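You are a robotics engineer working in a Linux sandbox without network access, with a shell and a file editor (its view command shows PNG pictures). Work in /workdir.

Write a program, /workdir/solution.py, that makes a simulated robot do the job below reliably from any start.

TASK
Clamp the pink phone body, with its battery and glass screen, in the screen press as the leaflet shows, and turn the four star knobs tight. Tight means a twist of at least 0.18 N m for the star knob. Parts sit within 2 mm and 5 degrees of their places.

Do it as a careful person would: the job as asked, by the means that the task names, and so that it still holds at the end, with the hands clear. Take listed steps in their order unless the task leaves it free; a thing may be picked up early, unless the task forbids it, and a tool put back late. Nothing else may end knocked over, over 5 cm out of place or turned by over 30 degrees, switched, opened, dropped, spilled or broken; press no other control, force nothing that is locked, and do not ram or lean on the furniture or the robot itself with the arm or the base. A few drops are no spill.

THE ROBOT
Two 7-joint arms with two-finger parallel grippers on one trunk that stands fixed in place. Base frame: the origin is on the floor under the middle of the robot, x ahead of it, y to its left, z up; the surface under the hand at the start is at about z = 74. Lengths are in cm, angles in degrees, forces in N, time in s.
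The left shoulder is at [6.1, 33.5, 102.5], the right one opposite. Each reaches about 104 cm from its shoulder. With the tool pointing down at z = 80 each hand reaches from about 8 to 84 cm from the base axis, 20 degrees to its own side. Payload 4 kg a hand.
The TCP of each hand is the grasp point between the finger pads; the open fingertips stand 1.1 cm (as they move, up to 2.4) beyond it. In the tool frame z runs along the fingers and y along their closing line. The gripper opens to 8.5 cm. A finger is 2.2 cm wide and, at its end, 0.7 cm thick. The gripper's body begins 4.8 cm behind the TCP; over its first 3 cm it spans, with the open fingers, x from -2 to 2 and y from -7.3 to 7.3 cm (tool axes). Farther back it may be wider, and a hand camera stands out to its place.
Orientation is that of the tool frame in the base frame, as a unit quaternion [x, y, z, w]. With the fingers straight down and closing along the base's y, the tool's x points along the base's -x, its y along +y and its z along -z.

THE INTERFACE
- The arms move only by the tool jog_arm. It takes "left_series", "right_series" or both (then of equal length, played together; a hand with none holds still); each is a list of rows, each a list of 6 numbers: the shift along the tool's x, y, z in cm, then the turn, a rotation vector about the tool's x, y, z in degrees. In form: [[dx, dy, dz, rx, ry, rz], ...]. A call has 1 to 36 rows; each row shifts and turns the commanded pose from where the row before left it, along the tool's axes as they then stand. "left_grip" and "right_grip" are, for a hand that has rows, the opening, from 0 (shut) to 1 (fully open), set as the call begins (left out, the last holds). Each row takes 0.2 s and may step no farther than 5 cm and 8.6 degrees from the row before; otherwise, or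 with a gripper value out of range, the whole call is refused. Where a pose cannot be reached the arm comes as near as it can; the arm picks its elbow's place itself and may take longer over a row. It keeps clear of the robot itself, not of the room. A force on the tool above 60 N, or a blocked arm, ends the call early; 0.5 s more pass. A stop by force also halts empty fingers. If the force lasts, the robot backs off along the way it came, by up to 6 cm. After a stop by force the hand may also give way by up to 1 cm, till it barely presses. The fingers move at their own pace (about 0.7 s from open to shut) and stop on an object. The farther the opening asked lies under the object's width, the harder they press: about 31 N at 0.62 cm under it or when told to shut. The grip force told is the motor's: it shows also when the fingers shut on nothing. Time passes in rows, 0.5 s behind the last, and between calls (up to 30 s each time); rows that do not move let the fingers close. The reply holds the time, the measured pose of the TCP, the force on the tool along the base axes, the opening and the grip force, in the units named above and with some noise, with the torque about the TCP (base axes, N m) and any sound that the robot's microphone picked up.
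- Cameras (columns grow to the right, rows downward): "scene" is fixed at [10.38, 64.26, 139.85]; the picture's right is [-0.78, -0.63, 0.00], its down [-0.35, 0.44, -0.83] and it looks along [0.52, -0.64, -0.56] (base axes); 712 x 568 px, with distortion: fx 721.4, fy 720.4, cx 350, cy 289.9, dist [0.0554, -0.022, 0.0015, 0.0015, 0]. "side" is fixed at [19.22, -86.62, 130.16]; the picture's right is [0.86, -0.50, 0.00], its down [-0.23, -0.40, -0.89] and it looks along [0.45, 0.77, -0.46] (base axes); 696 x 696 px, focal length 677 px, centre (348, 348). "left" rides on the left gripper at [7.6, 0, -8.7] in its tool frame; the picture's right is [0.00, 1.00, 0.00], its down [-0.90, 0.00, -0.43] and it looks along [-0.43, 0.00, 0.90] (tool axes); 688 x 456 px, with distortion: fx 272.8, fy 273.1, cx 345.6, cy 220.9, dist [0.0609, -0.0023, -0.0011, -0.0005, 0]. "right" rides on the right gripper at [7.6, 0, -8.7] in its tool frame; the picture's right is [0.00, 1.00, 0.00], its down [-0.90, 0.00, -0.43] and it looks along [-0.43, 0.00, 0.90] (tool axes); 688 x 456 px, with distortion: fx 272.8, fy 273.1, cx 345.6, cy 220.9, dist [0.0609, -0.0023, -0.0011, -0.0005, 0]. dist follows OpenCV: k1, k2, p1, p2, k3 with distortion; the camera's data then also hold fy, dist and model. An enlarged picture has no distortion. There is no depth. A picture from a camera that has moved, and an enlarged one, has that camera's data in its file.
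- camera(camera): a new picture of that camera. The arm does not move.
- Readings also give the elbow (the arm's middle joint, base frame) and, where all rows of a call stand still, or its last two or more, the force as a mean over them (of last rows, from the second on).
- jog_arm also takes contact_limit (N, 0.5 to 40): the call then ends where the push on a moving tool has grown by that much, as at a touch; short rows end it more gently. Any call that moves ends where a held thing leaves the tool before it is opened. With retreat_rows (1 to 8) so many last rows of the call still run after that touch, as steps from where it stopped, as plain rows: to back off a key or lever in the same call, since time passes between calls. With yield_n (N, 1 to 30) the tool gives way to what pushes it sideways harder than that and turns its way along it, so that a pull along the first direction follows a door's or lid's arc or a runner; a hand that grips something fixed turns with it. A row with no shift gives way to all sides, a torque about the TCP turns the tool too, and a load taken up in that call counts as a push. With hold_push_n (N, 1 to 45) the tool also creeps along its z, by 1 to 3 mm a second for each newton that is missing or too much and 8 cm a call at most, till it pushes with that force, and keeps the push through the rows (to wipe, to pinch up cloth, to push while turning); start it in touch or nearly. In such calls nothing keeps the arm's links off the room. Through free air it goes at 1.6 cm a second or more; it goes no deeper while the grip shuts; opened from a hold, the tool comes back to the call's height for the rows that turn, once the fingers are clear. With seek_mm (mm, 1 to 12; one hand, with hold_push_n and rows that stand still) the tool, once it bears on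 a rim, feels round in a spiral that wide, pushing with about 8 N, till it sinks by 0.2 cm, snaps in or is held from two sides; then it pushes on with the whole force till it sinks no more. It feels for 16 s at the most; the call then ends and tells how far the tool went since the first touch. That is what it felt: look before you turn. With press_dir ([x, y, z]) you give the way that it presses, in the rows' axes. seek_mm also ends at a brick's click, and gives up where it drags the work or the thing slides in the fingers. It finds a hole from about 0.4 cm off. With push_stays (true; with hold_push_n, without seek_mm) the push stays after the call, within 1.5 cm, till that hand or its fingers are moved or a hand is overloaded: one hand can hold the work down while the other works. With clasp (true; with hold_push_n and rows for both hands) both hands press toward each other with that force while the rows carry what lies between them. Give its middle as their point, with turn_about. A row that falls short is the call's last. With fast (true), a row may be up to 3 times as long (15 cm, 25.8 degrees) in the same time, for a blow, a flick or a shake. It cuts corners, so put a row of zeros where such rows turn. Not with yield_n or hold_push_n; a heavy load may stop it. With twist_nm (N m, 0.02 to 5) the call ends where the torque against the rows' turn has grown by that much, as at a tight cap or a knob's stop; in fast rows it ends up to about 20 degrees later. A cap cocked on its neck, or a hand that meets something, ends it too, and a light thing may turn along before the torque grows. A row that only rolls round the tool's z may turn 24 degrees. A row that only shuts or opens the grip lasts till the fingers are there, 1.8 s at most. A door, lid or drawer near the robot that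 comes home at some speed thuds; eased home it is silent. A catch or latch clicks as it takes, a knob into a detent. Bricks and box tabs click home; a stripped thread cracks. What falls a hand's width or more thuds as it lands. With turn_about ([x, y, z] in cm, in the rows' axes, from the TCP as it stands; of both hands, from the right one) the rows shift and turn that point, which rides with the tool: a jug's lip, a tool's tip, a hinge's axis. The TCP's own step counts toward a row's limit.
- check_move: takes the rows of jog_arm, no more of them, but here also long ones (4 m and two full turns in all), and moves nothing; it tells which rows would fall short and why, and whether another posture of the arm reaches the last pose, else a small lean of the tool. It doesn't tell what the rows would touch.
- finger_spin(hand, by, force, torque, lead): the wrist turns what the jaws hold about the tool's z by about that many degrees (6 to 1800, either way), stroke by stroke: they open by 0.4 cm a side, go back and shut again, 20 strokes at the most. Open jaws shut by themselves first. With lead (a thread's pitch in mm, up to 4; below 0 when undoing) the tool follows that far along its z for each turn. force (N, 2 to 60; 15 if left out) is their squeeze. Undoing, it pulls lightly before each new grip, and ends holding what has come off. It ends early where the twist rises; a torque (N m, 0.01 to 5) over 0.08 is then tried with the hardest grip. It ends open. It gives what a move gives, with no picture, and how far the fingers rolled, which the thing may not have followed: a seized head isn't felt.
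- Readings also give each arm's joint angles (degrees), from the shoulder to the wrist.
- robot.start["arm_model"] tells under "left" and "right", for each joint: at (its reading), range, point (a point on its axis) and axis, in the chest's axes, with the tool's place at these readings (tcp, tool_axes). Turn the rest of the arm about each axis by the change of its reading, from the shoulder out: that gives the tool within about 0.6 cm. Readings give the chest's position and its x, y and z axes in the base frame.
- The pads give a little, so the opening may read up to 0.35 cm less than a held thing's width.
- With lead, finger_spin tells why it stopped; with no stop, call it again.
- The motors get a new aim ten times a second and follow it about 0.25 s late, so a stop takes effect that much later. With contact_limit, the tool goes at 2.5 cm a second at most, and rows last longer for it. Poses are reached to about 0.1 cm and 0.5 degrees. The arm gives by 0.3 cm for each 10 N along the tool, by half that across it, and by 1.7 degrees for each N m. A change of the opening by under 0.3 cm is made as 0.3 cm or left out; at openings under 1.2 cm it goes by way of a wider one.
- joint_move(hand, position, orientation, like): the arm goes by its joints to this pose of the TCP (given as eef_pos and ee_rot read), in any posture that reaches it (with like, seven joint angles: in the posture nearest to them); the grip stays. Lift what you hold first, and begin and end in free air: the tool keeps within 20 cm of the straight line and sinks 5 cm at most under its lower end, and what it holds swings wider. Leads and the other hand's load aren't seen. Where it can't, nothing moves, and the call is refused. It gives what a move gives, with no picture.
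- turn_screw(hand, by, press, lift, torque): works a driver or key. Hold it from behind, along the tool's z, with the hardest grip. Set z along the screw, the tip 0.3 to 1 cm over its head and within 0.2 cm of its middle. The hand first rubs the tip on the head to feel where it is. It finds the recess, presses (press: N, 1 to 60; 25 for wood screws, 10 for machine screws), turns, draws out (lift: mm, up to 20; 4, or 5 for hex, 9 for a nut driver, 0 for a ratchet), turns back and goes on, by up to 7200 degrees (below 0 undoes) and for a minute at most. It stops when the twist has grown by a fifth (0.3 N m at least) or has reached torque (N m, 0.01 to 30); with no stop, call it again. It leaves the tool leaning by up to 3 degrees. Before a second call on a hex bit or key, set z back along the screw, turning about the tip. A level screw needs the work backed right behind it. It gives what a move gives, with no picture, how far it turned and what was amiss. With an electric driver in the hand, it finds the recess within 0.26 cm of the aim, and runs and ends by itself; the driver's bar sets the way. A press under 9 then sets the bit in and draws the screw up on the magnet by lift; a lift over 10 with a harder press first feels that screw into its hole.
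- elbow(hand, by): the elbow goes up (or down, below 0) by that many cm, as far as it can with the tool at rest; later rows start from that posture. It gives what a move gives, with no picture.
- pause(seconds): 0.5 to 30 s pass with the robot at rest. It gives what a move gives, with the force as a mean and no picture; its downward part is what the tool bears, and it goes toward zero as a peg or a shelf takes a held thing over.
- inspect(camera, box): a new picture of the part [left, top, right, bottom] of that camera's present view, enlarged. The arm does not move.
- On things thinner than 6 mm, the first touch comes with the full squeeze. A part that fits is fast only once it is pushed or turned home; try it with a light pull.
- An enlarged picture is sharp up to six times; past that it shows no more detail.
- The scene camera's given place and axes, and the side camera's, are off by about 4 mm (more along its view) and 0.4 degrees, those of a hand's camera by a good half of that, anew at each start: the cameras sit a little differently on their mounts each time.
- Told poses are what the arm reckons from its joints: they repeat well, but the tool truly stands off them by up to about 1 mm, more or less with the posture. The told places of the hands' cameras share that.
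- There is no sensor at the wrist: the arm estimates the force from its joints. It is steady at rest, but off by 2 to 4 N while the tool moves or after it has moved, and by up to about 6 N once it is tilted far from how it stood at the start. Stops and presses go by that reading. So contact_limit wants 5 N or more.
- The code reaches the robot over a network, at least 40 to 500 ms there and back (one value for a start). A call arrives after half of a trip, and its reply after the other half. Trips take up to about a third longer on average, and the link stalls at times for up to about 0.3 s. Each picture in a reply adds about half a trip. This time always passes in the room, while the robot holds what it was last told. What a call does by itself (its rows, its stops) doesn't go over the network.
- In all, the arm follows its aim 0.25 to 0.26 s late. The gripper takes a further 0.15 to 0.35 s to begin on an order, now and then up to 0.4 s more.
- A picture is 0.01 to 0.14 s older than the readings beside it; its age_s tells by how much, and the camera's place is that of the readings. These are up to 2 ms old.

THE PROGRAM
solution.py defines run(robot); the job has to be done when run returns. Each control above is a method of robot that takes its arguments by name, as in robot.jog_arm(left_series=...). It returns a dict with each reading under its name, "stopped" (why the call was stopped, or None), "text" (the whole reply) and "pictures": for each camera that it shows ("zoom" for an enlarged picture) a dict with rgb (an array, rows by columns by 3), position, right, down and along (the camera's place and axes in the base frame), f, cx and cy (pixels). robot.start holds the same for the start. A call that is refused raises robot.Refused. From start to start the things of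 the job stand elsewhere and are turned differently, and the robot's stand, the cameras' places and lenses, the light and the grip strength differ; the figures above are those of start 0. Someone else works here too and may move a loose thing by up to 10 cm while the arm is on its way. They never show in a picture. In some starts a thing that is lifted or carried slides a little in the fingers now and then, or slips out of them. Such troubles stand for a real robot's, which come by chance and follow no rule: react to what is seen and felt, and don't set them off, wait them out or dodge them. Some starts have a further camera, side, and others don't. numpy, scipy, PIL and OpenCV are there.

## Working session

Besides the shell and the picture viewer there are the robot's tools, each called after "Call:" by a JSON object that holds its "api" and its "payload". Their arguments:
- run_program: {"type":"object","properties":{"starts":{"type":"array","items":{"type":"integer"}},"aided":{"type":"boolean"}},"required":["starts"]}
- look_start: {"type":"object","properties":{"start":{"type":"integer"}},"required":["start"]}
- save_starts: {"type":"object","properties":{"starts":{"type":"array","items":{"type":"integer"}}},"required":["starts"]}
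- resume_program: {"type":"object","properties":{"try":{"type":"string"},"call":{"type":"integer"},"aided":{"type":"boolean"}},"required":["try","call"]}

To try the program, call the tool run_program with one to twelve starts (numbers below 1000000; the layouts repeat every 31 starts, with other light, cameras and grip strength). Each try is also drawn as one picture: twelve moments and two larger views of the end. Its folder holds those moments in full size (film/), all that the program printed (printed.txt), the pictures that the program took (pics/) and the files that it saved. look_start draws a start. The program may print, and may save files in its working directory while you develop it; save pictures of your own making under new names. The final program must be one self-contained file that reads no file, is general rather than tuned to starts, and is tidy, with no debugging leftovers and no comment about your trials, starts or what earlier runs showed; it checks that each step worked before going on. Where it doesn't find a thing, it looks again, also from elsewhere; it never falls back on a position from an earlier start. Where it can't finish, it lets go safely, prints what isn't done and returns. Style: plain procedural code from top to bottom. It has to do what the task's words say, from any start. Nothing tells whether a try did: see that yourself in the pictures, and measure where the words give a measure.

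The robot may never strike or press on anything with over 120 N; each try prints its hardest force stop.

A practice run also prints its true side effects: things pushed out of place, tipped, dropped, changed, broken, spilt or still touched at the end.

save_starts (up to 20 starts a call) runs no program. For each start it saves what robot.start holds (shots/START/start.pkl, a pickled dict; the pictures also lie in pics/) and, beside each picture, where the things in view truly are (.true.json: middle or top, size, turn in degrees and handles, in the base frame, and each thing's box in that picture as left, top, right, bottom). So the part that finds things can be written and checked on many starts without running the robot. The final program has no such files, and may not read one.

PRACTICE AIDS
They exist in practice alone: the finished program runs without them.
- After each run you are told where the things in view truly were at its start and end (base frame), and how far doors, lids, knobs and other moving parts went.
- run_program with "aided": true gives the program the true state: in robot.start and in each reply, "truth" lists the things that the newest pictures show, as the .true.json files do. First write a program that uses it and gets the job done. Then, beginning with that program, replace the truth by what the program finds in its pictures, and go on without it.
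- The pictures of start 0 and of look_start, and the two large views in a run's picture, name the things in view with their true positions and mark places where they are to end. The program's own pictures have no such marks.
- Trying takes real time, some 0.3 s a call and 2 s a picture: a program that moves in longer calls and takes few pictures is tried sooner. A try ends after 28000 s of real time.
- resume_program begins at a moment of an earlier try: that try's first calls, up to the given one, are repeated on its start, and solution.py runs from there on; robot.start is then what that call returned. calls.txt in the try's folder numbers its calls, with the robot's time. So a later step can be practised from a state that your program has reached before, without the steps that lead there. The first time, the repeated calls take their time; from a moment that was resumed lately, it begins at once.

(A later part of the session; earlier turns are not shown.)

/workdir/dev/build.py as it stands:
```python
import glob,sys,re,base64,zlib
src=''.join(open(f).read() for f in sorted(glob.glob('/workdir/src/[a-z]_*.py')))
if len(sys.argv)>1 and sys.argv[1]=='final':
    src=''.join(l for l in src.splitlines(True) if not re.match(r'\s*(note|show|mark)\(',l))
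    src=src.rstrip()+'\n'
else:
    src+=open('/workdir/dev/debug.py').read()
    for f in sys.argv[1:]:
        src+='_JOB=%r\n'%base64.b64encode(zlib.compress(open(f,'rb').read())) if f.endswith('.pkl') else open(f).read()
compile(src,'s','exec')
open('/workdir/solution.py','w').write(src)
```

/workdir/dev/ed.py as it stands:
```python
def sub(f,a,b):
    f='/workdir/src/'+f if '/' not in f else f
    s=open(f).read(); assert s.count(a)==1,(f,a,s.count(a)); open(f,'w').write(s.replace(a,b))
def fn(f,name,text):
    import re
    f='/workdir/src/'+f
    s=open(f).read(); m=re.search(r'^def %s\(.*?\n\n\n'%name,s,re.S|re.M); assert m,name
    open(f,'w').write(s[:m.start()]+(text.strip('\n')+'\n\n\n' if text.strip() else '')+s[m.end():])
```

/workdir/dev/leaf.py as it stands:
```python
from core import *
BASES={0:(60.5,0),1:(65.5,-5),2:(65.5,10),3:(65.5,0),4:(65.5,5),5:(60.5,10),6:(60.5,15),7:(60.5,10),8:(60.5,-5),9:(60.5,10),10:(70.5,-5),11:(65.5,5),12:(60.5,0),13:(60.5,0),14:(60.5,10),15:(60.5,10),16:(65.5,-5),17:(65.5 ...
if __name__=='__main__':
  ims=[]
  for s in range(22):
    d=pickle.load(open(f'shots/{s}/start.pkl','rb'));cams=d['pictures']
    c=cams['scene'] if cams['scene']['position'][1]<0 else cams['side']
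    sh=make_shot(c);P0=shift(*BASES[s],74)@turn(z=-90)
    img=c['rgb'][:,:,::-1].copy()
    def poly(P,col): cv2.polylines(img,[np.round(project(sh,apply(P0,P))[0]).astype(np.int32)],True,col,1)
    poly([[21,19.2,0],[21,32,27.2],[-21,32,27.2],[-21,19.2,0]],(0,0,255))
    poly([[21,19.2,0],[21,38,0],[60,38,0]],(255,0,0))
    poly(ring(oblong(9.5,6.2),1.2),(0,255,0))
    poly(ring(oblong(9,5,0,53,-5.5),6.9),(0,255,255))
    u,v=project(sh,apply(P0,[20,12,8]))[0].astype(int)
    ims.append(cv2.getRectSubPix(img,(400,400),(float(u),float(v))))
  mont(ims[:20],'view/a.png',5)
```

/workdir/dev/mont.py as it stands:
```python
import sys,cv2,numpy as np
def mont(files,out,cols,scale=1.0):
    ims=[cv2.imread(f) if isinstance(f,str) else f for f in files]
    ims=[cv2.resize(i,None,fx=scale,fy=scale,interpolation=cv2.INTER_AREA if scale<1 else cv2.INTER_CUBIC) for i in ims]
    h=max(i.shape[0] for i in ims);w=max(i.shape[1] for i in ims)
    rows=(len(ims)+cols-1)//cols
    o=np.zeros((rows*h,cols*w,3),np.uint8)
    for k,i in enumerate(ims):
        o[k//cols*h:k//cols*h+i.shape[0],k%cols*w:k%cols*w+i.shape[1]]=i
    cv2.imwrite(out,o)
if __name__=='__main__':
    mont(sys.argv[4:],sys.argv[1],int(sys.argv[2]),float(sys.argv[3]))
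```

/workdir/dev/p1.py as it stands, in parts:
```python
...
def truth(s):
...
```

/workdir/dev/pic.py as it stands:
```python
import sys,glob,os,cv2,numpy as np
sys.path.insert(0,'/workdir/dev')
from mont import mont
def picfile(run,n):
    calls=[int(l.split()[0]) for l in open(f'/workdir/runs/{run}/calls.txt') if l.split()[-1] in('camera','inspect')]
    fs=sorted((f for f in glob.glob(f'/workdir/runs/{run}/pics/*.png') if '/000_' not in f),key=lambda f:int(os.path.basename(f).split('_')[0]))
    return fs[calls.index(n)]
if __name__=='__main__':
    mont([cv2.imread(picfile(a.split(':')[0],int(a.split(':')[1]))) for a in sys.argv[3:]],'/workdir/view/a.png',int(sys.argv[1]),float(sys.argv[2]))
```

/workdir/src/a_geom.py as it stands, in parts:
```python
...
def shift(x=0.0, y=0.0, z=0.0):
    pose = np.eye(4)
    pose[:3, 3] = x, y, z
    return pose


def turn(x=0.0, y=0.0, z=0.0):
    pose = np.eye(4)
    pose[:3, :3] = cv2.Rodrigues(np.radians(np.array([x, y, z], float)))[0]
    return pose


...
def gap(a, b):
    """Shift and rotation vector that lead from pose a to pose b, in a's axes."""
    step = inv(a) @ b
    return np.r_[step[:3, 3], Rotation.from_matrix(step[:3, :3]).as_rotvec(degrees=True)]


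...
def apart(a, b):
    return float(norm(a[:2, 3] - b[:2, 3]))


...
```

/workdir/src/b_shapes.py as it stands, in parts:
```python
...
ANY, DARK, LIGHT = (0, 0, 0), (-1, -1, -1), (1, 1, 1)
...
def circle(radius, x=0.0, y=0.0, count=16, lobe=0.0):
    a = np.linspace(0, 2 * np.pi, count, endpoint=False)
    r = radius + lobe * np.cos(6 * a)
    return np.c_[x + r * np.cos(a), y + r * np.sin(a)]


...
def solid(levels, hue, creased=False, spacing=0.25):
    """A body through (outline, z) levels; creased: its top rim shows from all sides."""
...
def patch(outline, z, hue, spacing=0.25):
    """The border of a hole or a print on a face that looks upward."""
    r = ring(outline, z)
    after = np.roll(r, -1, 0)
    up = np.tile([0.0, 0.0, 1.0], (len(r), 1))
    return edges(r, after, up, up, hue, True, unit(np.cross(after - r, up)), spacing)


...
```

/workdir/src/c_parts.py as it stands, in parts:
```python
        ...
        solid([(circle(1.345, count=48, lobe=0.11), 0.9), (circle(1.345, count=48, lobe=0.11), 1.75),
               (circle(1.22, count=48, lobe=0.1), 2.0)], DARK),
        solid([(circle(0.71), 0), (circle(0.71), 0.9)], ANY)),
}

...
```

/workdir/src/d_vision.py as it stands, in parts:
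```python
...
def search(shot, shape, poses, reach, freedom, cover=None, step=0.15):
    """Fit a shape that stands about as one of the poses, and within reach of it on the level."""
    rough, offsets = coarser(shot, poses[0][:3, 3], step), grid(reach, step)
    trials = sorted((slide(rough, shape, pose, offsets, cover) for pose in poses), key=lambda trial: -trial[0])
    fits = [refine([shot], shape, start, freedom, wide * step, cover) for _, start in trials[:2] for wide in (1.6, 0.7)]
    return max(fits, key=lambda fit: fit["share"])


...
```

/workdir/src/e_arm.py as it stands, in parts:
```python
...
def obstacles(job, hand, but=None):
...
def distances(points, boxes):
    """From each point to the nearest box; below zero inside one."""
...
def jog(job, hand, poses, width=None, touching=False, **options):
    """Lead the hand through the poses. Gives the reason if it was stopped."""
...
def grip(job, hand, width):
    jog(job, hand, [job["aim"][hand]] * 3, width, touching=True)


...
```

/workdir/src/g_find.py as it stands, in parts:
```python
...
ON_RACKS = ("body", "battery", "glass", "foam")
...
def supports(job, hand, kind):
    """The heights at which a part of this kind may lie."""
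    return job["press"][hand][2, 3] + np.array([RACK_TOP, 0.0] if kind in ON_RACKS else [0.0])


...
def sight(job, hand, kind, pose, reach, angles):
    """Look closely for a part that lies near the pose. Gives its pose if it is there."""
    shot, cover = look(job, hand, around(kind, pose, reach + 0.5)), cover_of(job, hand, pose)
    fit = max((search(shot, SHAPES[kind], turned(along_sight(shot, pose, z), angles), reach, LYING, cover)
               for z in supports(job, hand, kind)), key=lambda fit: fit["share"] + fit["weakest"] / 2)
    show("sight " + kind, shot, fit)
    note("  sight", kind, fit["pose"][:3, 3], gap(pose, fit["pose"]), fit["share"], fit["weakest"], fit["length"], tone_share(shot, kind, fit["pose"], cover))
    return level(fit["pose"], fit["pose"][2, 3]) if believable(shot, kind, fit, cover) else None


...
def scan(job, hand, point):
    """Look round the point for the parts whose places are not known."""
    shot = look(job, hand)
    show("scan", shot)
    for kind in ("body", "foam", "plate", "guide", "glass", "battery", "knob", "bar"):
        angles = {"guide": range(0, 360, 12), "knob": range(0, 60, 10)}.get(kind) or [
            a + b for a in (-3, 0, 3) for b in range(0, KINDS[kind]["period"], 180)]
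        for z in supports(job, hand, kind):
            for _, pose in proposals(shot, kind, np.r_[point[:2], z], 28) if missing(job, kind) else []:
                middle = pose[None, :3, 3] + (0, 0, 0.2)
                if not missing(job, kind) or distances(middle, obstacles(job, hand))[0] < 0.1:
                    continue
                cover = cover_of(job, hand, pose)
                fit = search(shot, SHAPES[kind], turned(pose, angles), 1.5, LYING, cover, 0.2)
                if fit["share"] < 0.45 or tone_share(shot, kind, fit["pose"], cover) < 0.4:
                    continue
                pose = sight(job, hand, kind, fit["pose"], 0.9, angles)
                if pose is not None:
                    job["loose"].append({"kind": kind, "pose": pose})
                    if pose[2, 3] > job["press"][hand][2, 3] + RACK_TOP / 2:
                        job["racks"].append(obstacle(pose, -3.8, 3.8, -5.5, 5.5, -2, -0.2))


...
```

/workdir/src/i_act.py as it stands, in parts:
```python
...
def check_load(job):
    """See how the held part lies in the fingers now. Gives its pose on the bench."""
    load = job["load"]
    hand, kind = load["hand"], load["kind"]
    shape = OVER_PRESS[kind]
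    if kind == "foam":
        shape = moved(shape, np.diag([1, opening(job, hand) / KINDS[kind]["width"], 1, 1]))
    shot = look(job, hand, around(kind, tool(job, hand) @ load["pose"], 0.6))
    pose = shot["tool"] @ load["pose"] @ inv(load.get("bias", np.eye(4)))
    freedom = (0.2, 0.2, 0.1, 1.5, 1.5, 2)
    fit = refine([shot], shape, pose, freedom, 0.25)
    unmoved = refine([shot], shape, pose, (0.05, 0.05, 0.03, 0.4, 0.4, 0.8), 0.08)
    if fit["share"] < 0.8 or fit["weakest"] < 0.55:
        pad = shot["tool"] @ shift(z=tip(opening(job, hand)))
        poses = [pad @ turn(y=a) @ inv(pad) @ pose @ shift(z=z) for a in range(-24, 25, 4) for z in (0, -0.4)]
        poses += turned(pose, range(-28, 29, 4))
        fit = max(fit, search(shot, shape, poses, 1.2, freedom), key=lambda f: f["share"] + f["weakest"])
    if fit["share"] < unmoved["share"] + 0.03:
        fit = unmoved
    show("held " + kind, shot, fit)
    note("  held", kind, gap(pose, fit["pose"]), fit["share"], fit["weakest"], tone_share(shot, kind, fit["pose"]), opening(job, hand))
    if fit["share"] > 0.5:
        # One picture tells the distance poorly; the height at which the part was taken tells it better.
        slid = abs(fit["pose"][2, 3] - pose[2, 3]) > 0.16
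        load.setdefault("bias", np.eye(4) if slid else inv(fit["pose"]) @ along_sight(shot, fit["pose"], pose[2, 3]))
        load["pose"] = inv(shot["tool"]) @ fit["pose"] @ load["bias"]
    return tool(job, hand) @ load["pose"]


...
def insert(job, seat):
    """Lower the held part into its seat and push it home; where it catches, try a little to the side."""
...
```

View /workdir/view/a.png

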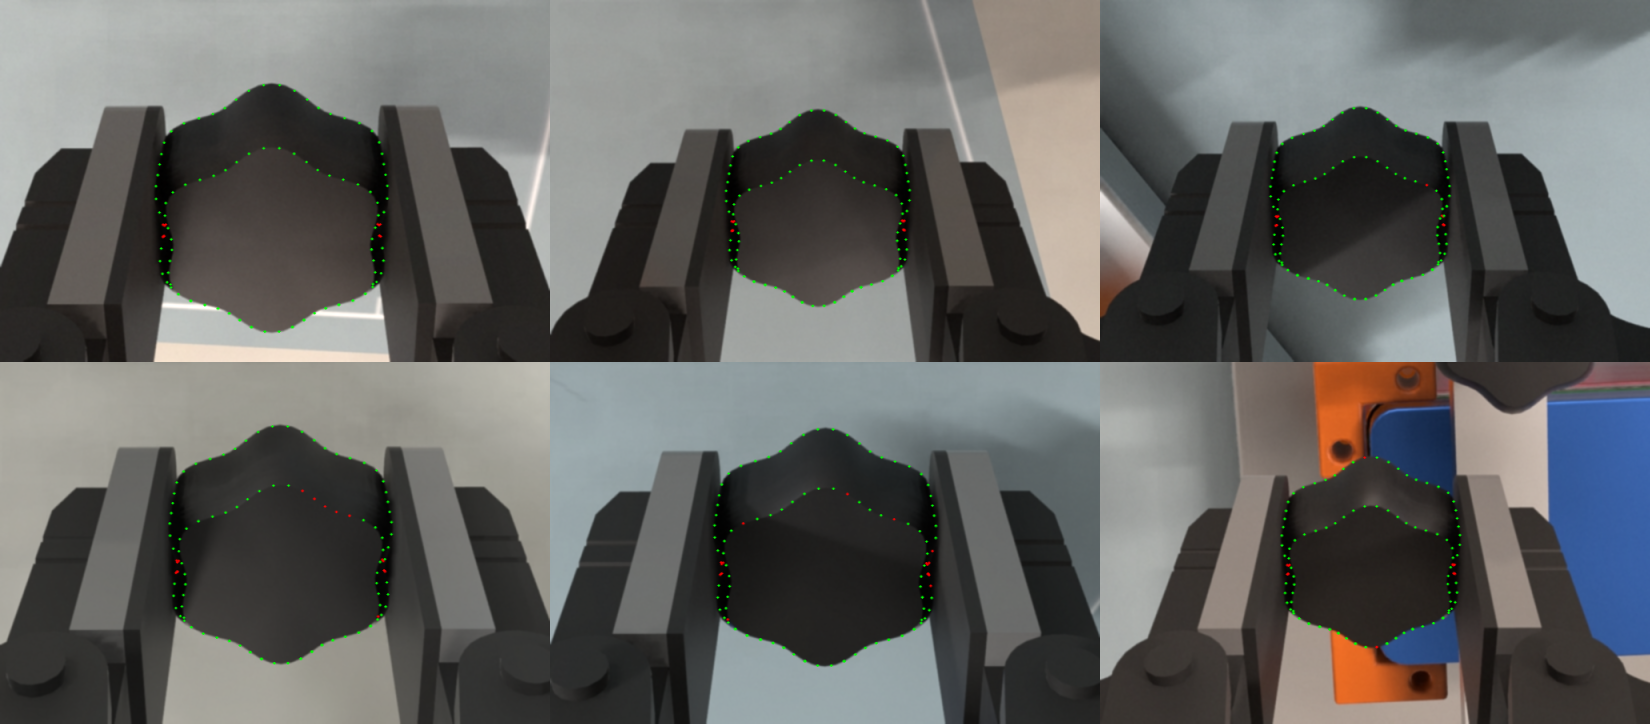

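```bash
cd /workdir && python - <<'E'
import sys
sys.path.insert(0,'dev')
from ed import *
sub('c_parts.py','''2.0)], DARK),
        solid([(circle(0.71), 0)''','''2.0)], DARK),
        patch(circle(1.22, count=48, lobe=0.1), 2.0, ANY),
        solid([(circle(0.71), 0)''')
sub('i_act.py','''    if fit["share"] < 0.8 or fit["weakest"] < 0.55:
''','''    if fit["share"] < unmoved["share"] + 0.03:
        fit = unmoved
    if fit["share"] < 0.8 or fit["weakest"] < 0.55:
''')
sub('i_act.py','''        fit = max(fit, search(shot, shape, poses, 1.2, freedom), key=lambda f: f["share"] + f["weakest"])
    if fit["share"] < unmoved["share"] + 0.03:
        fit = unmoved
''','''        other = search(shot, shape, poses, 1.2, freedom)
        if other["share"] + other["weakest"] / 2 > fit["share"] + fit["weakest"] / 2 + 0.12:
            fit = other
''')
sub('g_find.py','''               for z in supports(job, hand, kind)), key=lambda fit: fit["share"] + fit["weakest"] / 2)''',
'''               for z in supports(job, hand, kind)),
              key=lambda fit: fit["share"] + fit["weakest"] / 2 - 0.12 * abs(fit["pose"][2, 3] - pose[2, 3]))''')
sub('g_find.py','''                if pose is not None:
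                    job["loose"].append''','''                if pose is not None and distances(pose[None, :3, 3] + (0, 0, 0.2), obstacles(job, hand))[0] > 0.5:
                    job["loose"].append''')
sub('e_arm.py','''    jog(job, hand, [job["aim"][hand]] * 3, width, touching=True)''','''    if jog(job, hand, [job["aim"][hand]] * 3, width, touching=True):
        jog(job, hand, [job["aim"][hand]] * 3, width, touching=True)''')
E
grep -n "racks" src/*.py
```

```text
src/e_arm.py:126:    boxes = furniture(job, hand) + job["racks"]
src/g_find.py:103:                        job["racks"].append(obstacle(pose, -3.8, 3.8, -5.5, 5.5, -2, -0.2))
src/y_begin.py:3:           "racks": [], "misses": [], "turned": {}, "views": [], "load": None, "aim": {}, "shoulder": {}, "lens": {}, "mount": {},
```

```bash
cd /workdir && sed -i 's/obstacles(job, hand))\[0\] > 0.5:/obstacles(job, hand))[0] > 0.25:/' src/g_find.py && python dev/build.py
```

```text
(no output)
```

Call:
{"api": "run_program", "payload": {"starts": [2,3,4,6]}}

```text
start 2: the program ran to its end; ended at 1455 s after 962 calls; force stops 0; side effects: none; picture: runs/018_start2/film.png
truly, at the start (base frame, cm): corner guide middle [45.1, 15.2, 75.2], turned -165.0 degrees; corner guide middle [53.7, 17.0, 75.2], turned -45.0 degrees; corner guide middle [75.6, 18.4, 75.2], turned 59.0 degrees; corner guide middle [51.0, -9.8, 75.2], turned -170.0 degrees; pink phone body middle [51.1, 37.1, 75.3], turned 36.0 degrees; slim battery middle [56.4, 29.8, 75.2], turned 36.0 degrees; glass screen middle [69.1, 35.1, 75.1], turned -1.0 degrees; foam pad middle [69.0, 26.1, 75.3], turned -1.0 degrees; pressure plate middle [57.6, -23.0, 74.5], turned 52.0 degrees; cross bar middle [62.0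, -6.2, 74.5], turned -92.0 degrees; cross bar middle [94.3, -19.0, 74.5], turned 49.0 degrees; star knob middle [44.9, -4.0, 75.0], turned -175.0 degrees; star knob middle [77.4, -1.0, 75.0], turned 52.0 degrees; star knob middle [67.6, -20.6, 75.0], turned -123.0 degrees; star knob middle [83.6, -32.4, 75.0], turned -151.0 degrees; parts rest middle [53.8, 33.5, 74.5], turned -54.0 degrees
truly, at the end (base frame, cm): corner guide middle [68.2, 4.0, 76.6], turned -90.0 degrees; corner guide middle [68.2, 16.0, 76.6], turned 0.0 degrees; corner guide middle [62.9, 16.0, 76.6], turned 90.0 degrees; corner guide middle [62.8, 4.0, 76.6], turned -180.0 degrees; pink phone body middle [65.6, 9.9, 75.9], turned -90.0 degrees; slim battery middle [65.6, 11.1, 76.1], turned -90.0 degrees; glass screen middle [65.5, 9.9, 76.4], turned -90.0 degrees; foam pad middle [65.5, 10.1, 76.9], turned -90.0 degrees; pressure plate middle [65.5, 9.9, 77.7], turned 90.0 degrees; cross bar middle [65.5, 13.6, 78.7], turned -90.0 degrees; cross bar middle [65.5, 6.4, 78.7], turned 90.0 degrees; star knob middle [60.7, 6.4, 80.2], turned 45.0 degrees; star knob middle [70.3, 6.4, 80.2], turned -75.0 degrees; star knob middle [70.3, 13.6, 80.2], turned 111.0 degrees; star knob middle [60.7, 13.6, 80.2], turned 108.0 degrees; purple cell middle [57.4, -44.5, 77.6], turned -90.0 degrees
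Done: the phone is clamped and the four star knobs are tight.
[793 1293s] ROUND [38. 37. 37. 35.] [0.11 0.12 0.15 0.16]; [877 1372s] ROUND [20. 19. 23. 22.] [0.29 0.37 0.37 0.41]; [961 1452s] ROUND [2. 2. 1. 1.] [0.29 0.31 0.29 0.23]; [962 1455s] END cpu 68 real 2238

start 3: the program ran to its end; ended at 660 s after 530 calls; force stops 0; side effects: none; picture: runs/018_start3/film.png
truly, at the start (base frame, cm): corner guide middle [53.0, -3.2, 75.2], turned -74.0 degrees; corner guide middle [78.0, -31.5, 75.2], turned -11.0 degrees; corner guide middle [78.8, -9.2, 75.2], turned -153.0 degrees; corner guide middle [66.7, -14.0, 75.2], turned 49.0 degrees; pink phone body middle [59.0, 28.1, 75.3], turned 13.0 degrees; slim battery middle [61.1, 19.4, 75.2], turned 13.0 degrees; glass screen middle [75.0, 24.8, 75.1], turned 0.0 degrees; foam pad middle [75.0, 15.8, 75.3], turned 0.0 degrees; pressure plate middle [45.3, -32.4, 74.5], turned 166.0 degrees; cross bar middle [53.7, -18.9, 74.5], turned 14.0 degrees; cross bar middle [71.4, -25.1, 74.5], turned -88.0 degrees; star knob middle [70.5, -33.9, 75.0], turned 72.0 degrees; star knob middle [57.4, -31.9, 75.0], turned -146.0 degrees; star knob middle [74.6, -18.5, 75.0], turned 12.0 degrees; star knob middle [87.6, -26.8, 75.0], turned 139.0 degrees; purple cell middle [57.4, -46.5, 77.6], turned -90.0 degrees
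truly, at the end (base frame, cm): corner guide middle [68.2, -6.0, 76.6], turned -90.0 degrees; corner guide middle [62.8, -6.0, 76.6], turned -180.0 degrees; corner guide middle [68.2, 6.0, 76.6], turned 0.0 degrees; corner guide middle [62.9, 6.0, 76.6], turned 90.0 degrees; pink phone body middle [65.5, 0.0, 75.9], turned -90.0 degrees; slim battery middle [65.6, 1.1, 76.1], turned -90.0 degrees; glass screen middle [65.5, 0.0, 76.4], turned -90.0 degrees; foam pad middle [65.5, 0.0, 76.9], turned -90.0 degrees; pressure plate middle [49.5, -1.8, 74.5], turned -90.0 degrees; cross bar middle [53.7, -18.9, 74.5], turned 14.0 degrees; cross bar middle [71.4, -25.1, 74.5], turned -88.0 degrees; star knob middle [70.5, -33.9, 75.0], turned 72.0 degrees; star knob middle [57.4, -31.9, 75.0], turned -146.0 degrees; star knob middle [74.6, -18.5, 75.0], turned 12.0 degrees; star knob middle [87.6, -26.8, 75.0], turned 139.0 degrees; yellow lead middle [45.8, 49.0, 74.2]
Not finished: the pressure plate does not go into its place. Still to do: pressure plate, cross bar, star knob, tightening the star knobs.
[109 142s] RETRY guide; [351 486s] RETRY plate; [361 495s] RETRY plate; [371 505s] RETRY plate; [381 514s] RETRY plate; [391 523s] RETRY plate; [401 532s] RETRY plate; [411 542s] RETRY plate; [421 551s] RETRY plate; [431 560s] RETRY plate; [441 570s] RETRY plate; [451 579s] RETRY plate; [461 589s] RETRY plate; [471 598s] RETRY plate; [481 607s] RETRY plate; [491 616s] RETRY plate; [501 626s] RETRY plate; [511 635s] RETRY plate; [521 645s] RETRY plate; [530 660s] END cpu 35 real 948

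start 4: the program ran to its end; ended at 1636 s after 1040 calls; force stops 0; side effects: none; picture: runs/018_start4/film.png
truly, at the start (base frame, cm): corner guide middle [47.9, 8.3, 75.2], turned 40.0 degrees; corner guide middle [91.8, -26.5, 75.2], turned -134.0 degrees; corner guide middle [52.1, -12.6, 75.2], turned -29.0 degrees; corner guide middle [61.9, -10.5, 75.2], turned 67.0 degrees; pink phone body middle [51.6, 33.0, 75.3], turned 13.0 degrees; slim battery middle [53.6, 24.2, 75.2], turned 13.0 degrees; glass screen middle [68.1, 37.6, 75.1], turned 11.0 degrees; foam pad middle [69.9, 28.8, 75.3], turned 11.0 degrees; pressure plate middle [52.6, -19.9, 74.5], turned 171.0 degrees; cross bar middle [47.0, -1.5, 74.5], turned 118.0 degrees; cross bar middle [78.3, 10.9, 74.5], turned -25.0 degrees; star knob middle [78.3, 0.9, 75.0], turned 94.0 degrees; star knob middle [73.1, -13.2, 75.0], turned 23.0 degrees; star knob middle [70.1, -22.8, 75.0], turned 114.0 degrees; star knob middle [79.9, -5.8, 75.0], turned -131.0 degrees; parts rest middle [52.6, 28.6, 74.5], turned -77.0 degrees
truly, at the end (base frame, cm): corner guide middle [68.2, -1.0, 76.6], turned -90.0 degrees; corner guide middle [62.8, -1.0, 76.6], turned 180.0 degrees; corner guide middle [68.2, 11.0, 76.6], turned 0.0 degrees; corner guide middle [62.8, 11.0, 76.6], turned 90.0 degrees; pink phone body middle [65.4, 5.0, 75.9], turned -90.0 degrees; slim battery middle [65.5, 6.2, 76.1], turned -90.0 degrees; glass screen middle [65.4, 4.9, 76.4], turned -90.0 degrees; foam pad middle [65.4, 5.0, 76.9], turned -90.0 degrees; pressure plate middle [65.5, 5.0, 77.7], turned -90.0 degrees; cross bar middle [65.5, 1.4, 78.7], turned 89.0 degrees; cross bar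 middle [65.5, 8.6, 78.7], turned -90.0 degrees; star knob middle [70.3, 8.6, 80.2], turned -95.0 degrees; star knob middle [60.7, 8.6, 80.2], turned -95.0 degrees; star knob middle [60.7, 1.4, 80.2], turned -41.0 degrees; star knob middle [70.3, 1.4, 80.2], turned -6.0 degrees; purple cell middle [57.4, -45.5, 77.6], turned -90.0 degrees
Done: the phone is clamped and the four star knobs are tight.
[773 1345s] ROUND [45. 45. 44. 43.] [0.17 0.15 0.07 0.17]; [857 1434s] ROUND [23. 26. 45. 24.] [0.41 0.47 0.16 0.4 ]; [955 1543s] ROUND [11.  8. 31. 12.] [0.42 0.51 0.37 0.58]; [1039 1632s] ROUND [4. 2. 2. 2.] [0.49 0.59 0.39 0.47]; [1040 1636s] END cpu 64 real 2568

start 6: the program ran to its end; ended at 426 s after 304 calls; force stops 0; side effects: none; picture: runs/018_start6/film.png
truly, at the start (base frame, cm): corner guide middle [49.0, 11.0, 75.2], turned -125.0 degrees; corner guide middle [57.2, -5.5, 75.2], turned 114.0 degrees; corner guide middle [52.2, 1.0, 75.2], turned 57.0 degrees; corner guide middle [46.5, 5.0, 75.2], turned 93.0 degrees; pink phone body middle [48.8, 43.0, 75.3], turned 12.0 degrees; slim battery middle [50.8, 34.2, 75.2], turned 12.0 degrees; glass screen middle [71.2, 41.1, 75.1], turned -4.0 degrees; foam pad middle [70.6, 32.1, 75.3], turned -4.0 degrees; pressure plate middle [52.3, -20.3, 74.5], turned 25.0 degrees; cross bar middle [73.5, 20.9, 74.5], turned 142.0 degrees; cross bar middle [81.7, -15.4, 74.5], turned -156.0 degrees; star knob middle [67.5, -11.4, 75.0], turned -52.0 degrees; star knob middle [65.2, -16.5, 75.0], turned 180.0 degrees; star knob middle [72.1, 8.8, 75.0], turned 175.0 degrees; star knob middle [71.9, -1.7, 75.0], turned -131.0 degrees; parts rest middle [49.8, 38.6, 74.5], turned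 -78.0 degrees
truly, at the end (base frame, cm): corner guide middle [63.2, 9.0, 76.6], turned -90.0 degrees; corner guide middle [57.8, 9.0, 76.6], turned 180.0 degrees; corner guide middle [57.9, 20.9, 76.6], turned 90.0 degrees; corner guide middle [63.2, 20.9, 76.6], turned 0.0 degrees; pink phone body middle [60.5, 15.0, 76.0], turned -90.0 degrees; slim battery middle [53.8, 25.4, 75.3], turned -40.0 degrees; glass screen middle [71.2, 41.1, 75.1], turned -4.0 degrees; foam pad middle [70.6, 32.1, 75.3], turned -4.0 degrees; pressure plate middle [52.3, -20.3, 74.5], turned 25.0 degrees; cross bar middle [73.5, 20.9, 74.5], turned 142.0 degrees; cross bar middle [81.7, -15.4, 74.5], turned -156.0 degrees; star knob middle [67.5, -11.4, 75.0], turned -52.0 degrees; star knob middle [65.2, -16.5, 75.0], turned 180.0 degrees; star knob middle [72.1, 8.8, 75.0], turned 175.0 degrees; star knob middle [71.9, -1.7, 75.0], turned -131.0 degrees; purple cell middle [52.4, -43.5, 77.6], turned -90.0 degrees
Not finished: the battery could not be fetched. Still to do: battery, glass screen, foam pad, pressure plate, cross bar, star knob, tightening the star knobs.
[204 267s] SLIPPED battery [56.58 23.46 83.32]; [304 426s] END cpu 60 real 581
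```

```bash
cd /workdir; dev/lg 018_start3 320 372 150; python dev/mont.py view/a.png 3 0.8 $(ls runs/018_start3/dbg_03[3-6]*held_plate.jpg | head -6)
```

```text
[320] press [0.02 -0.02 0 -0.05 0.13 0.01] 0.8 0.68 93.41
[324] hover [-0.02 -0.01 1.33 -0.15 0.17 0.1] [-3. -2. 3.2]
[325] entered [-0.02 -0.02 0.67 -0.15 0.17 0.1] 1.2 [-1.8 -1.2 1.6]
[326] held foam [0.09 0 0.02 0.38 0.24 0.02] 0.91 0.84 0.96 5.29
[330] press [0.05 0.01 0.01 -0.03 0.38 -0.08] 0.79 0.76 143.04
[331] PLACED foam [0 -0.01 -0.02 0.07 0.25 0.2] 0.94 0.91 0.98
[331] PLAN plate right 0 -5 7.2 [45.33 -32.37 73.91] False
[334] sight plate [45.32 -32.38 73.93] [0.01 0.01 0.02 0 -0.02 -0.07] 0.9 0.83 37.05 1.0
[340] gripped 5.8 34.0 [0.01 -0.02 0 -0.09 -0.19 0.06]
[342] held plate [0.01 -0.01 0 -0.08 -0.29 -0.24] 0.89 0.8 1.0 5.8
[344] held plate [0.2 0.01 -0.01 -0.39 0.4 0.17] 0.86 0.68 1.0 5.8
[345] press [-0.04 -0.02 0.01 -0.01 0.13 -0.19] 0.7 0.58 85.67
[349] hover [0.02 0.01 0.8 0.06 0.04 0.02] [0.3 -0.5 -0.5]
[350] <jog_arm> stopped in row 7 force
[350] entered [0.06 0 0.45 -0.1 0.04 0.01] 0.6 [-0.1 -0.6 1.6]
[351] held plate [-0.01 0 0 0.21 0.39 0.03] 0.87 0.79 1.0 5.8
[351] RETRY plate
[354] held plate [0.01 0 0 -0.04 -0.3 -0.04] 0.87 0.7 1.0 5.8
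[355] press [-0.06 -0.01 0 0 0.01 -0.1] 0.74 0.65 85.17
[359] hover [-0.04 -0.06 0.82 0.07 0.08 -0.25] [-1.7 -1. -0.6]
[360] <jog_arm> stopped in row 8 force
[360] entered [0.08 0.03 0.47 -0.1 0.24 -0.1] 0.6 [1.2 -3.3 0.8]
[361] held plate [-0.01 0 -0.01 0.1 0.36 0.02] 0.86 0.78 1.0 5.8
[361] RETRY plate
[364] held plate [0.01 0 0 -0.2 -0.17 -0.02] 0.86 0.72 1.0 5.8
[365] press [-0.09 -0.01 0 0 0.01 -0.08] 0.72 0.62 85.27
[369] hover [-0.01 -0.03 0.79 0.35 0.03 0.16] [0.2 -1.9 -0.4]
[370] <jog_arm> stopped in row 7 force
[370] entered [0.02 0.07 0.48 0.19 0.19 0.23] 0.6 [0.9 -2.5 -0.1]
[371] held plate [-0.01 0 0 0.15 0.23 0.02] 0.86 0.78 1.0 5.8
[371] RETRY plate
```

View /workdir/view/a.png

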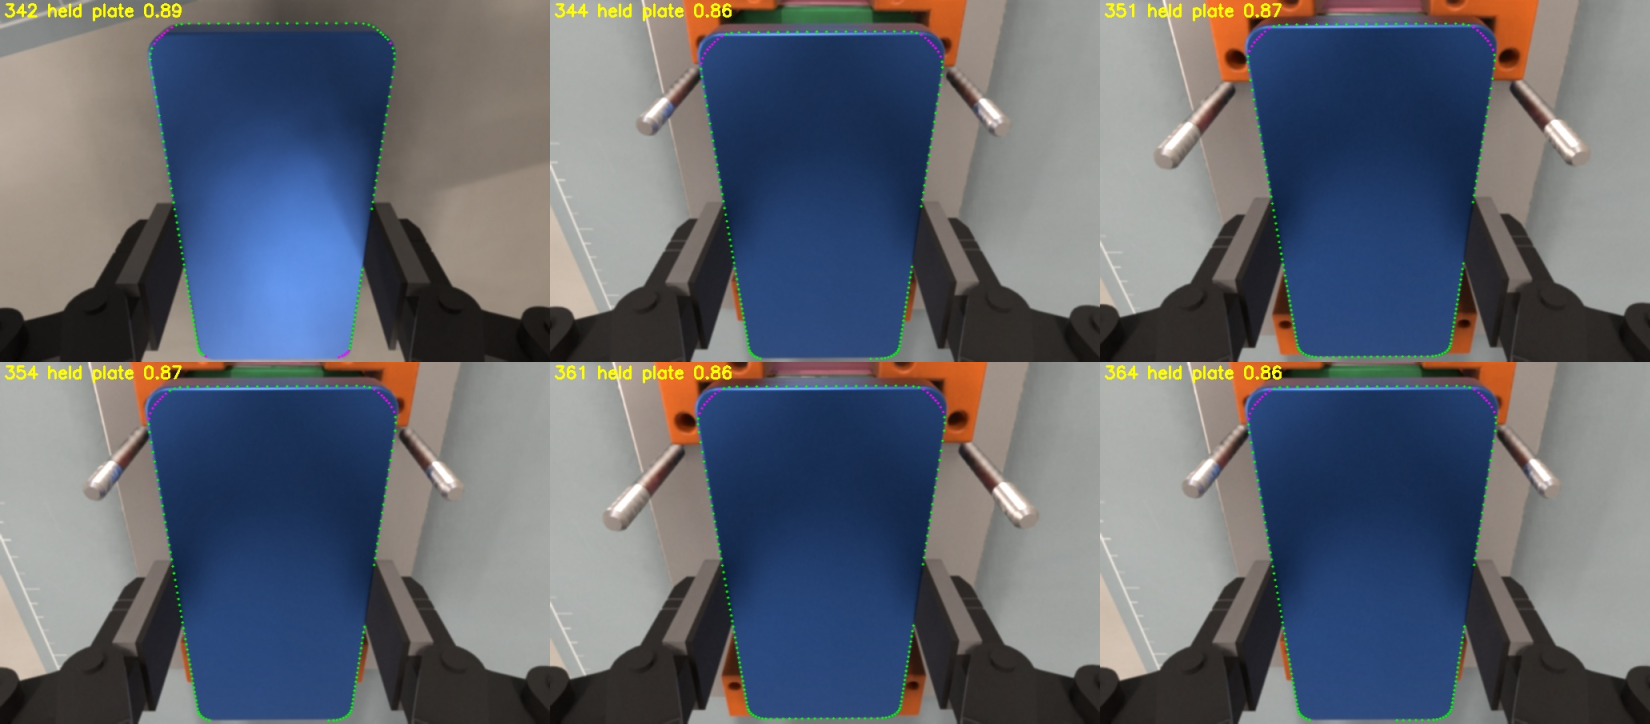

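```bash
cd /workdir && grep "entered" runs/018_start3/log.txt | tail -16 | sed 's/  */ /g' | cut -d']' -f2 | cut -c9-30 | tr '\n' ';'; echo; for s in 2 4; do grep "twists\|pulled up" runs/018_start$s/log.txt | python -c "
import sys,re,numpy as np
o=[]
for l in sys.stdin:
    v=[float(x) for x in re.findall(r'-?\d+\.\d*',l)]
    if 'twists' in l: o.append('%5.2f %5.2f |'%(np.mean(v[:5]),np.mean(v[5:])))
    else: print(*o,v[:2],round(v[2]),v[4]);o=[]
"; done; grep -c "STOPPED" runs/018_start[24]/log.txt; grep "heard" runs/018_start[24]/log.txt | cut -c1-120 | head
```

```text
 [0.02 0.07 0.48 0.19 ; [-0.05 0.03 0.61 -0.0; [ 0.04 0.05 0.53 -0.0; [0.04 0.1 0.49 0.06 0; [-0.02 0.05 0.51 -0.1; [-0.03 0.08 0.58 -0.2; [-0.07 0.06 0.56 0.01; [0.02 0.07 0.46 0.28 ; [0.02 0.08 0.44 0.06 ; [-0.09 0.12 0.5 0.09 ; [ 0.05 0.07 0.49 -0.0; [-0. -0. 0.62 0.15 0.; [ 0.02 0.06 0.55 0.04; [-0.08 0.06 0.62 0.05; [-0.06 0.08 0.43 0.18; [ 0.03 0.07 0.47 0.01;
 0.12  0.12 |  0.06 -0.04 | [-3.6, 4.8] 38 23.9
 0.11  0.11 | -0.00 -0.03 | [3.6, -4.8] 37 23.8
 0.18  0.13 |  0.04 -0.04 | [3.6, 4.8] 37 23.5
 0.15  0.17 |  0.00 -0.00 | [-3.6, -4.8] 35 23.5
 0.37  0.35 |  0.01  0.12 | [-3.6, 4.8] 20 23.7
 0.37  0.41 | -0.03  0.07 | [3.6, -4.8] 19 24.1
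 0.36  0.39 |  0.05 -0.04 | [3.6, 4.8] 23 23.6
 0.40  0.38 | -0.02 -0.02 | [-3.6, -4.8] 22 24.2
 0.31  0.38 | -0.00  0.12 | [-3.6, 4.8] 2 23.3
 0.32  0.37 | -0.02  0.10 | [3.6, -4.8] 2 24.0
 0.35  0.25 |  0.07 -0.05 | [3.6, 4.8] 1 23.8
 0.25  0.24 |  0.00  0.03 | [-3.6, -4.8] 1 23.9
 0.14  0.18 | -0.07  0.05 | [-3.6, 4.8] 45 39.8
 0.06  0.12 | -0.07 -0.05 | [3.6, -4.8] 45 40.0
 0.04  0.03 | -0.06 -0.01 | [3.6, 4.8] 44 39.6
 0.09  0.19 | -0.12  0.06 | [-3.6, -4.8] 43 39.9
 0.32  0.51 | -0.06  0.07 | [-3.6, 4.8] 23 39.4
 0.34  0.51 | -0.11  0.02 | [3.6, -4.8] 26 40.0
 0.06  0.21 | -0.13  0.07 | [3.6, 4.8] 45 39.8
 0.36  0.32 | -0.12 -0.01 | [-3.6, -4.8] 24 39.6
 0.35  0.61 | -0.06  0.16 | [-3.6, 4.8] 11 40.2
 0.37  0.58 | -0.14  0.07 | [3.6, -4.8] 8 39.4
 0.50  0.64 | -0.02  0.06 | [3.6, 4.8] 28 39.3
 0.23  0.51 | -0.06  0.05 | [3.6, 4.8] 4 39.6
 0.47  0.58 | -0.12  0.01 | [-3.6, -4.8] 12 39.6
 0.45  0.59 |  0.01  0.06 | [-3.6, 4.8] 4 39.8
 0.49  0.65 | -0.08  0.05 | [3.6, -4.8] 2 39.9
 0.29  0.50 | -0.05  0.06 | [3.6, 4.8] 2 39.8
 0.36  0.52 | -0.15  0.08 | [-3.6, -4.8] 2 39.7
runs/018_start2/log.txt:0
runs/018_start4/log.txt:0
```

```bash
cd /workdir && dev/lg 018_start6 200 215 150; python - <<'E'
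import json,glob
for f in glob.glob('/workdir/shots/6/pics/*scene.true.json'):
    for t in json.load(open(f))['things']:
        if 'rest' in t['name']: print(t)
E
awk '$NF=="camera"||$NF=="inspect"{printf "%s:%s ",$1,substr($NF,1,1)}' runs/018_start6/calls.txt | tr ' ' '\n' | awk -F: '$1>200&&$1<230' | tr '\n' ' '; python dev/pic.py 3 0.9 018_start6:208 018_start6:209 018_start6:210 013_start5:255 013_start5:249 013_start5:250
```

```text
[201] gripped 4.0 42.5 [0.06 0.05 -0.01 0.09 0.24 -0.13]
[203] held battery [0 -0.05 0.02 -0.17 0.26 0.16] 0.9 0.89 0.54 4.0
[204] <jog_arm> stopped in row 10 held thing left the tool
[204] SLIPPED battery [56.58 23.46 83.32]
[209] sight battery [53.99 25.4 73.9] [-0.04 0.11 -0.99 0 0 0.54] 0.73 0.73 38.73 0.68
[209] PLAN battery left 180 0 5.4 [53.99 25.4 73.9] False
[211] sight battery [53.96 25.38 73.9] [-0.01 -0.04 0 0 0 -0.21] 0.53 0.46 37.38 0.57
[214] sight battery [53.84 25.42 74.9] [-0.06 0.09 0.01 0 0 -0.02] 0.72 0.69 45.37 0.73
[214] PLAN battery left 180 0 5.4 [53.84 25.42 74.9] False
{'name': 'parts rest', 'centre': [49.8, 38.6, 74.5], 'size': [17.0, 5.2, 1.0], 'yaw': -78.0, 'tilt': 0, 'foot_top_z': [74.0, 75.0], 'box': [254, 369, 345, 449]}
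203:i 208:c 209:i 211:i 213:c 214:i 216:i 218:c 219:i 221:i 223:c 224:i 226:i 228:c 229:i Traceback (most recent call last):
  File "/workdir/dev/pic.py", line 9, in <module>
    mont([cv2.imread(picfile(a.split(':')[0],int(a.split(':')[1]))) for a in sys.argv[3:]],'/workdir/view/a.png',int(sys.argv[1]),float(sys.argv[2]))
                     ~~~~~~~^^^^^^^^^^^^^^^^^^^^^^^^^^^^^^^^^^^^^^
  File "/workdir/dev/pic.py", line 7, in picfile
    return fs[calls.index(n)]
              ~~~~~~~~~~~^^^
ValueError: 210 is not in list
```

View /workdir/view/a.png

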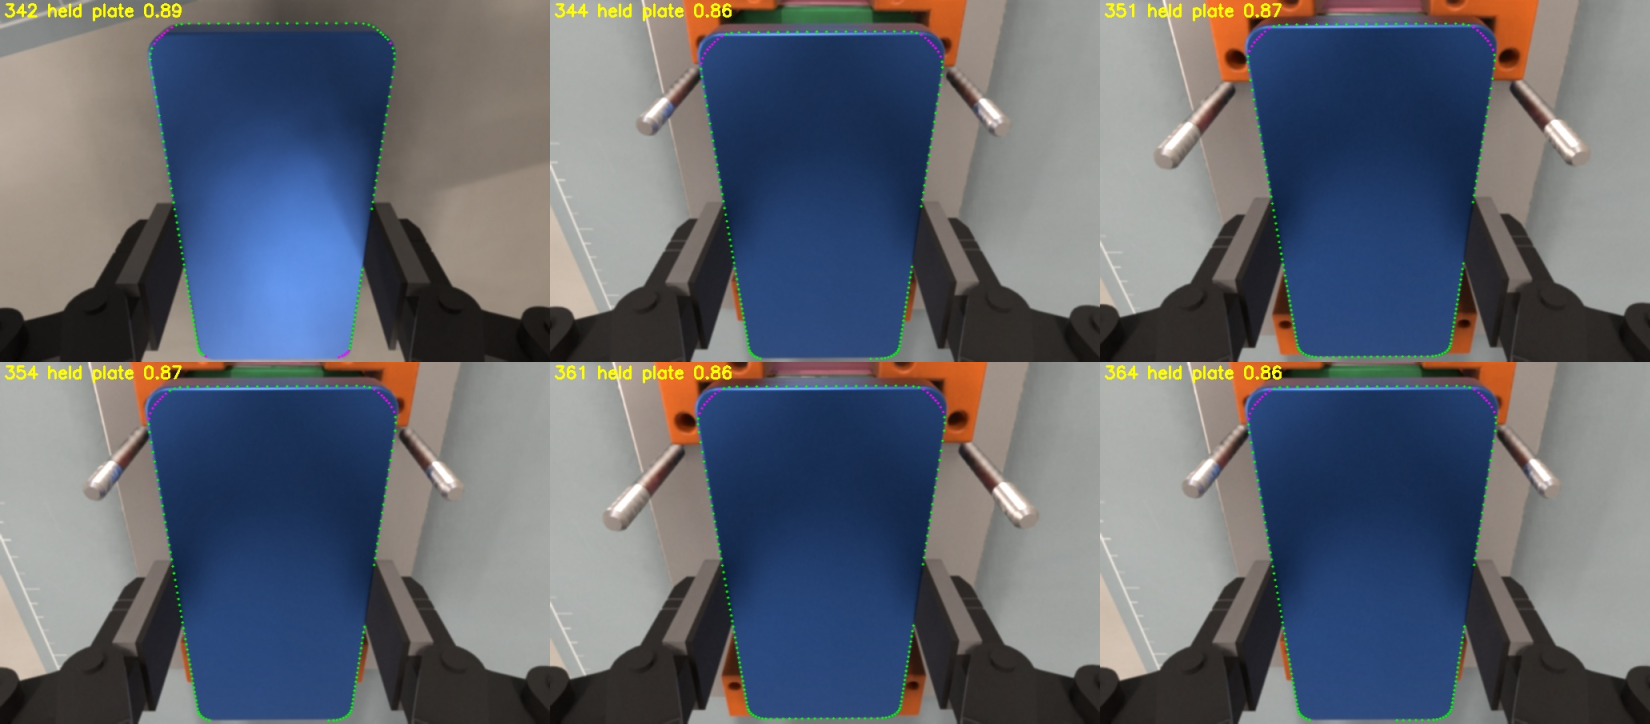

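```bash
cd /workdir && python dev/pic.py 3 0.9 018_start6:208 018_start6:211 013_start5:255 && python - <<'E'
import sys
sys.path.insert(0,'dev')
from p1 import *
for s in range(0,22,3):
    T={}
    for f in glob.glob(f'shots/{s}/pics/*.true.json'):
        for t in json.load(open(f))['things']:
            if 'rest' in t['name']: T[tuple(t['centre'])]=t
    for t in T.values():
        R=shift(*t['centre'])@turn(z=t['yaw'])
        print(s,t['size'],[(p['kind'],gap(R,p['pose'])[[0,1,5]].round(1)) for p in truth(s) if p['kind'] in ON_RACKS and apart(p['pose'],R)<6])
E
```

```text
0 [17.0, 5.2, 1.0] [('body', array([-4.5,  0.1, 90. ])), ('battery', array([ 4.5, -0. , 90. ]))]
6 [17.0, 5.2, 1.0] [('body', array([-4.5, -0.1, 90. ])), ('battery', array([ 4.5,  0.1, 90. ]))]
9 [17.0, 5.2, 1.0] [('body', array([-4.5,  0. , 90. ])), ('battery', array([ 4.6, -0. , 90. ]))]
15 [17.0, 5.2, 1.0] [('body', array([-4.5,  0. , 90. ])), ('battery', array([ 4.6,  0. , 90. ]))]
21 [17.0, 5.2, 1.0] [('body', array([-4.5,  0. , 90. ])), ('battery', array([ 4.5,  0.1, 90. ]))]
```

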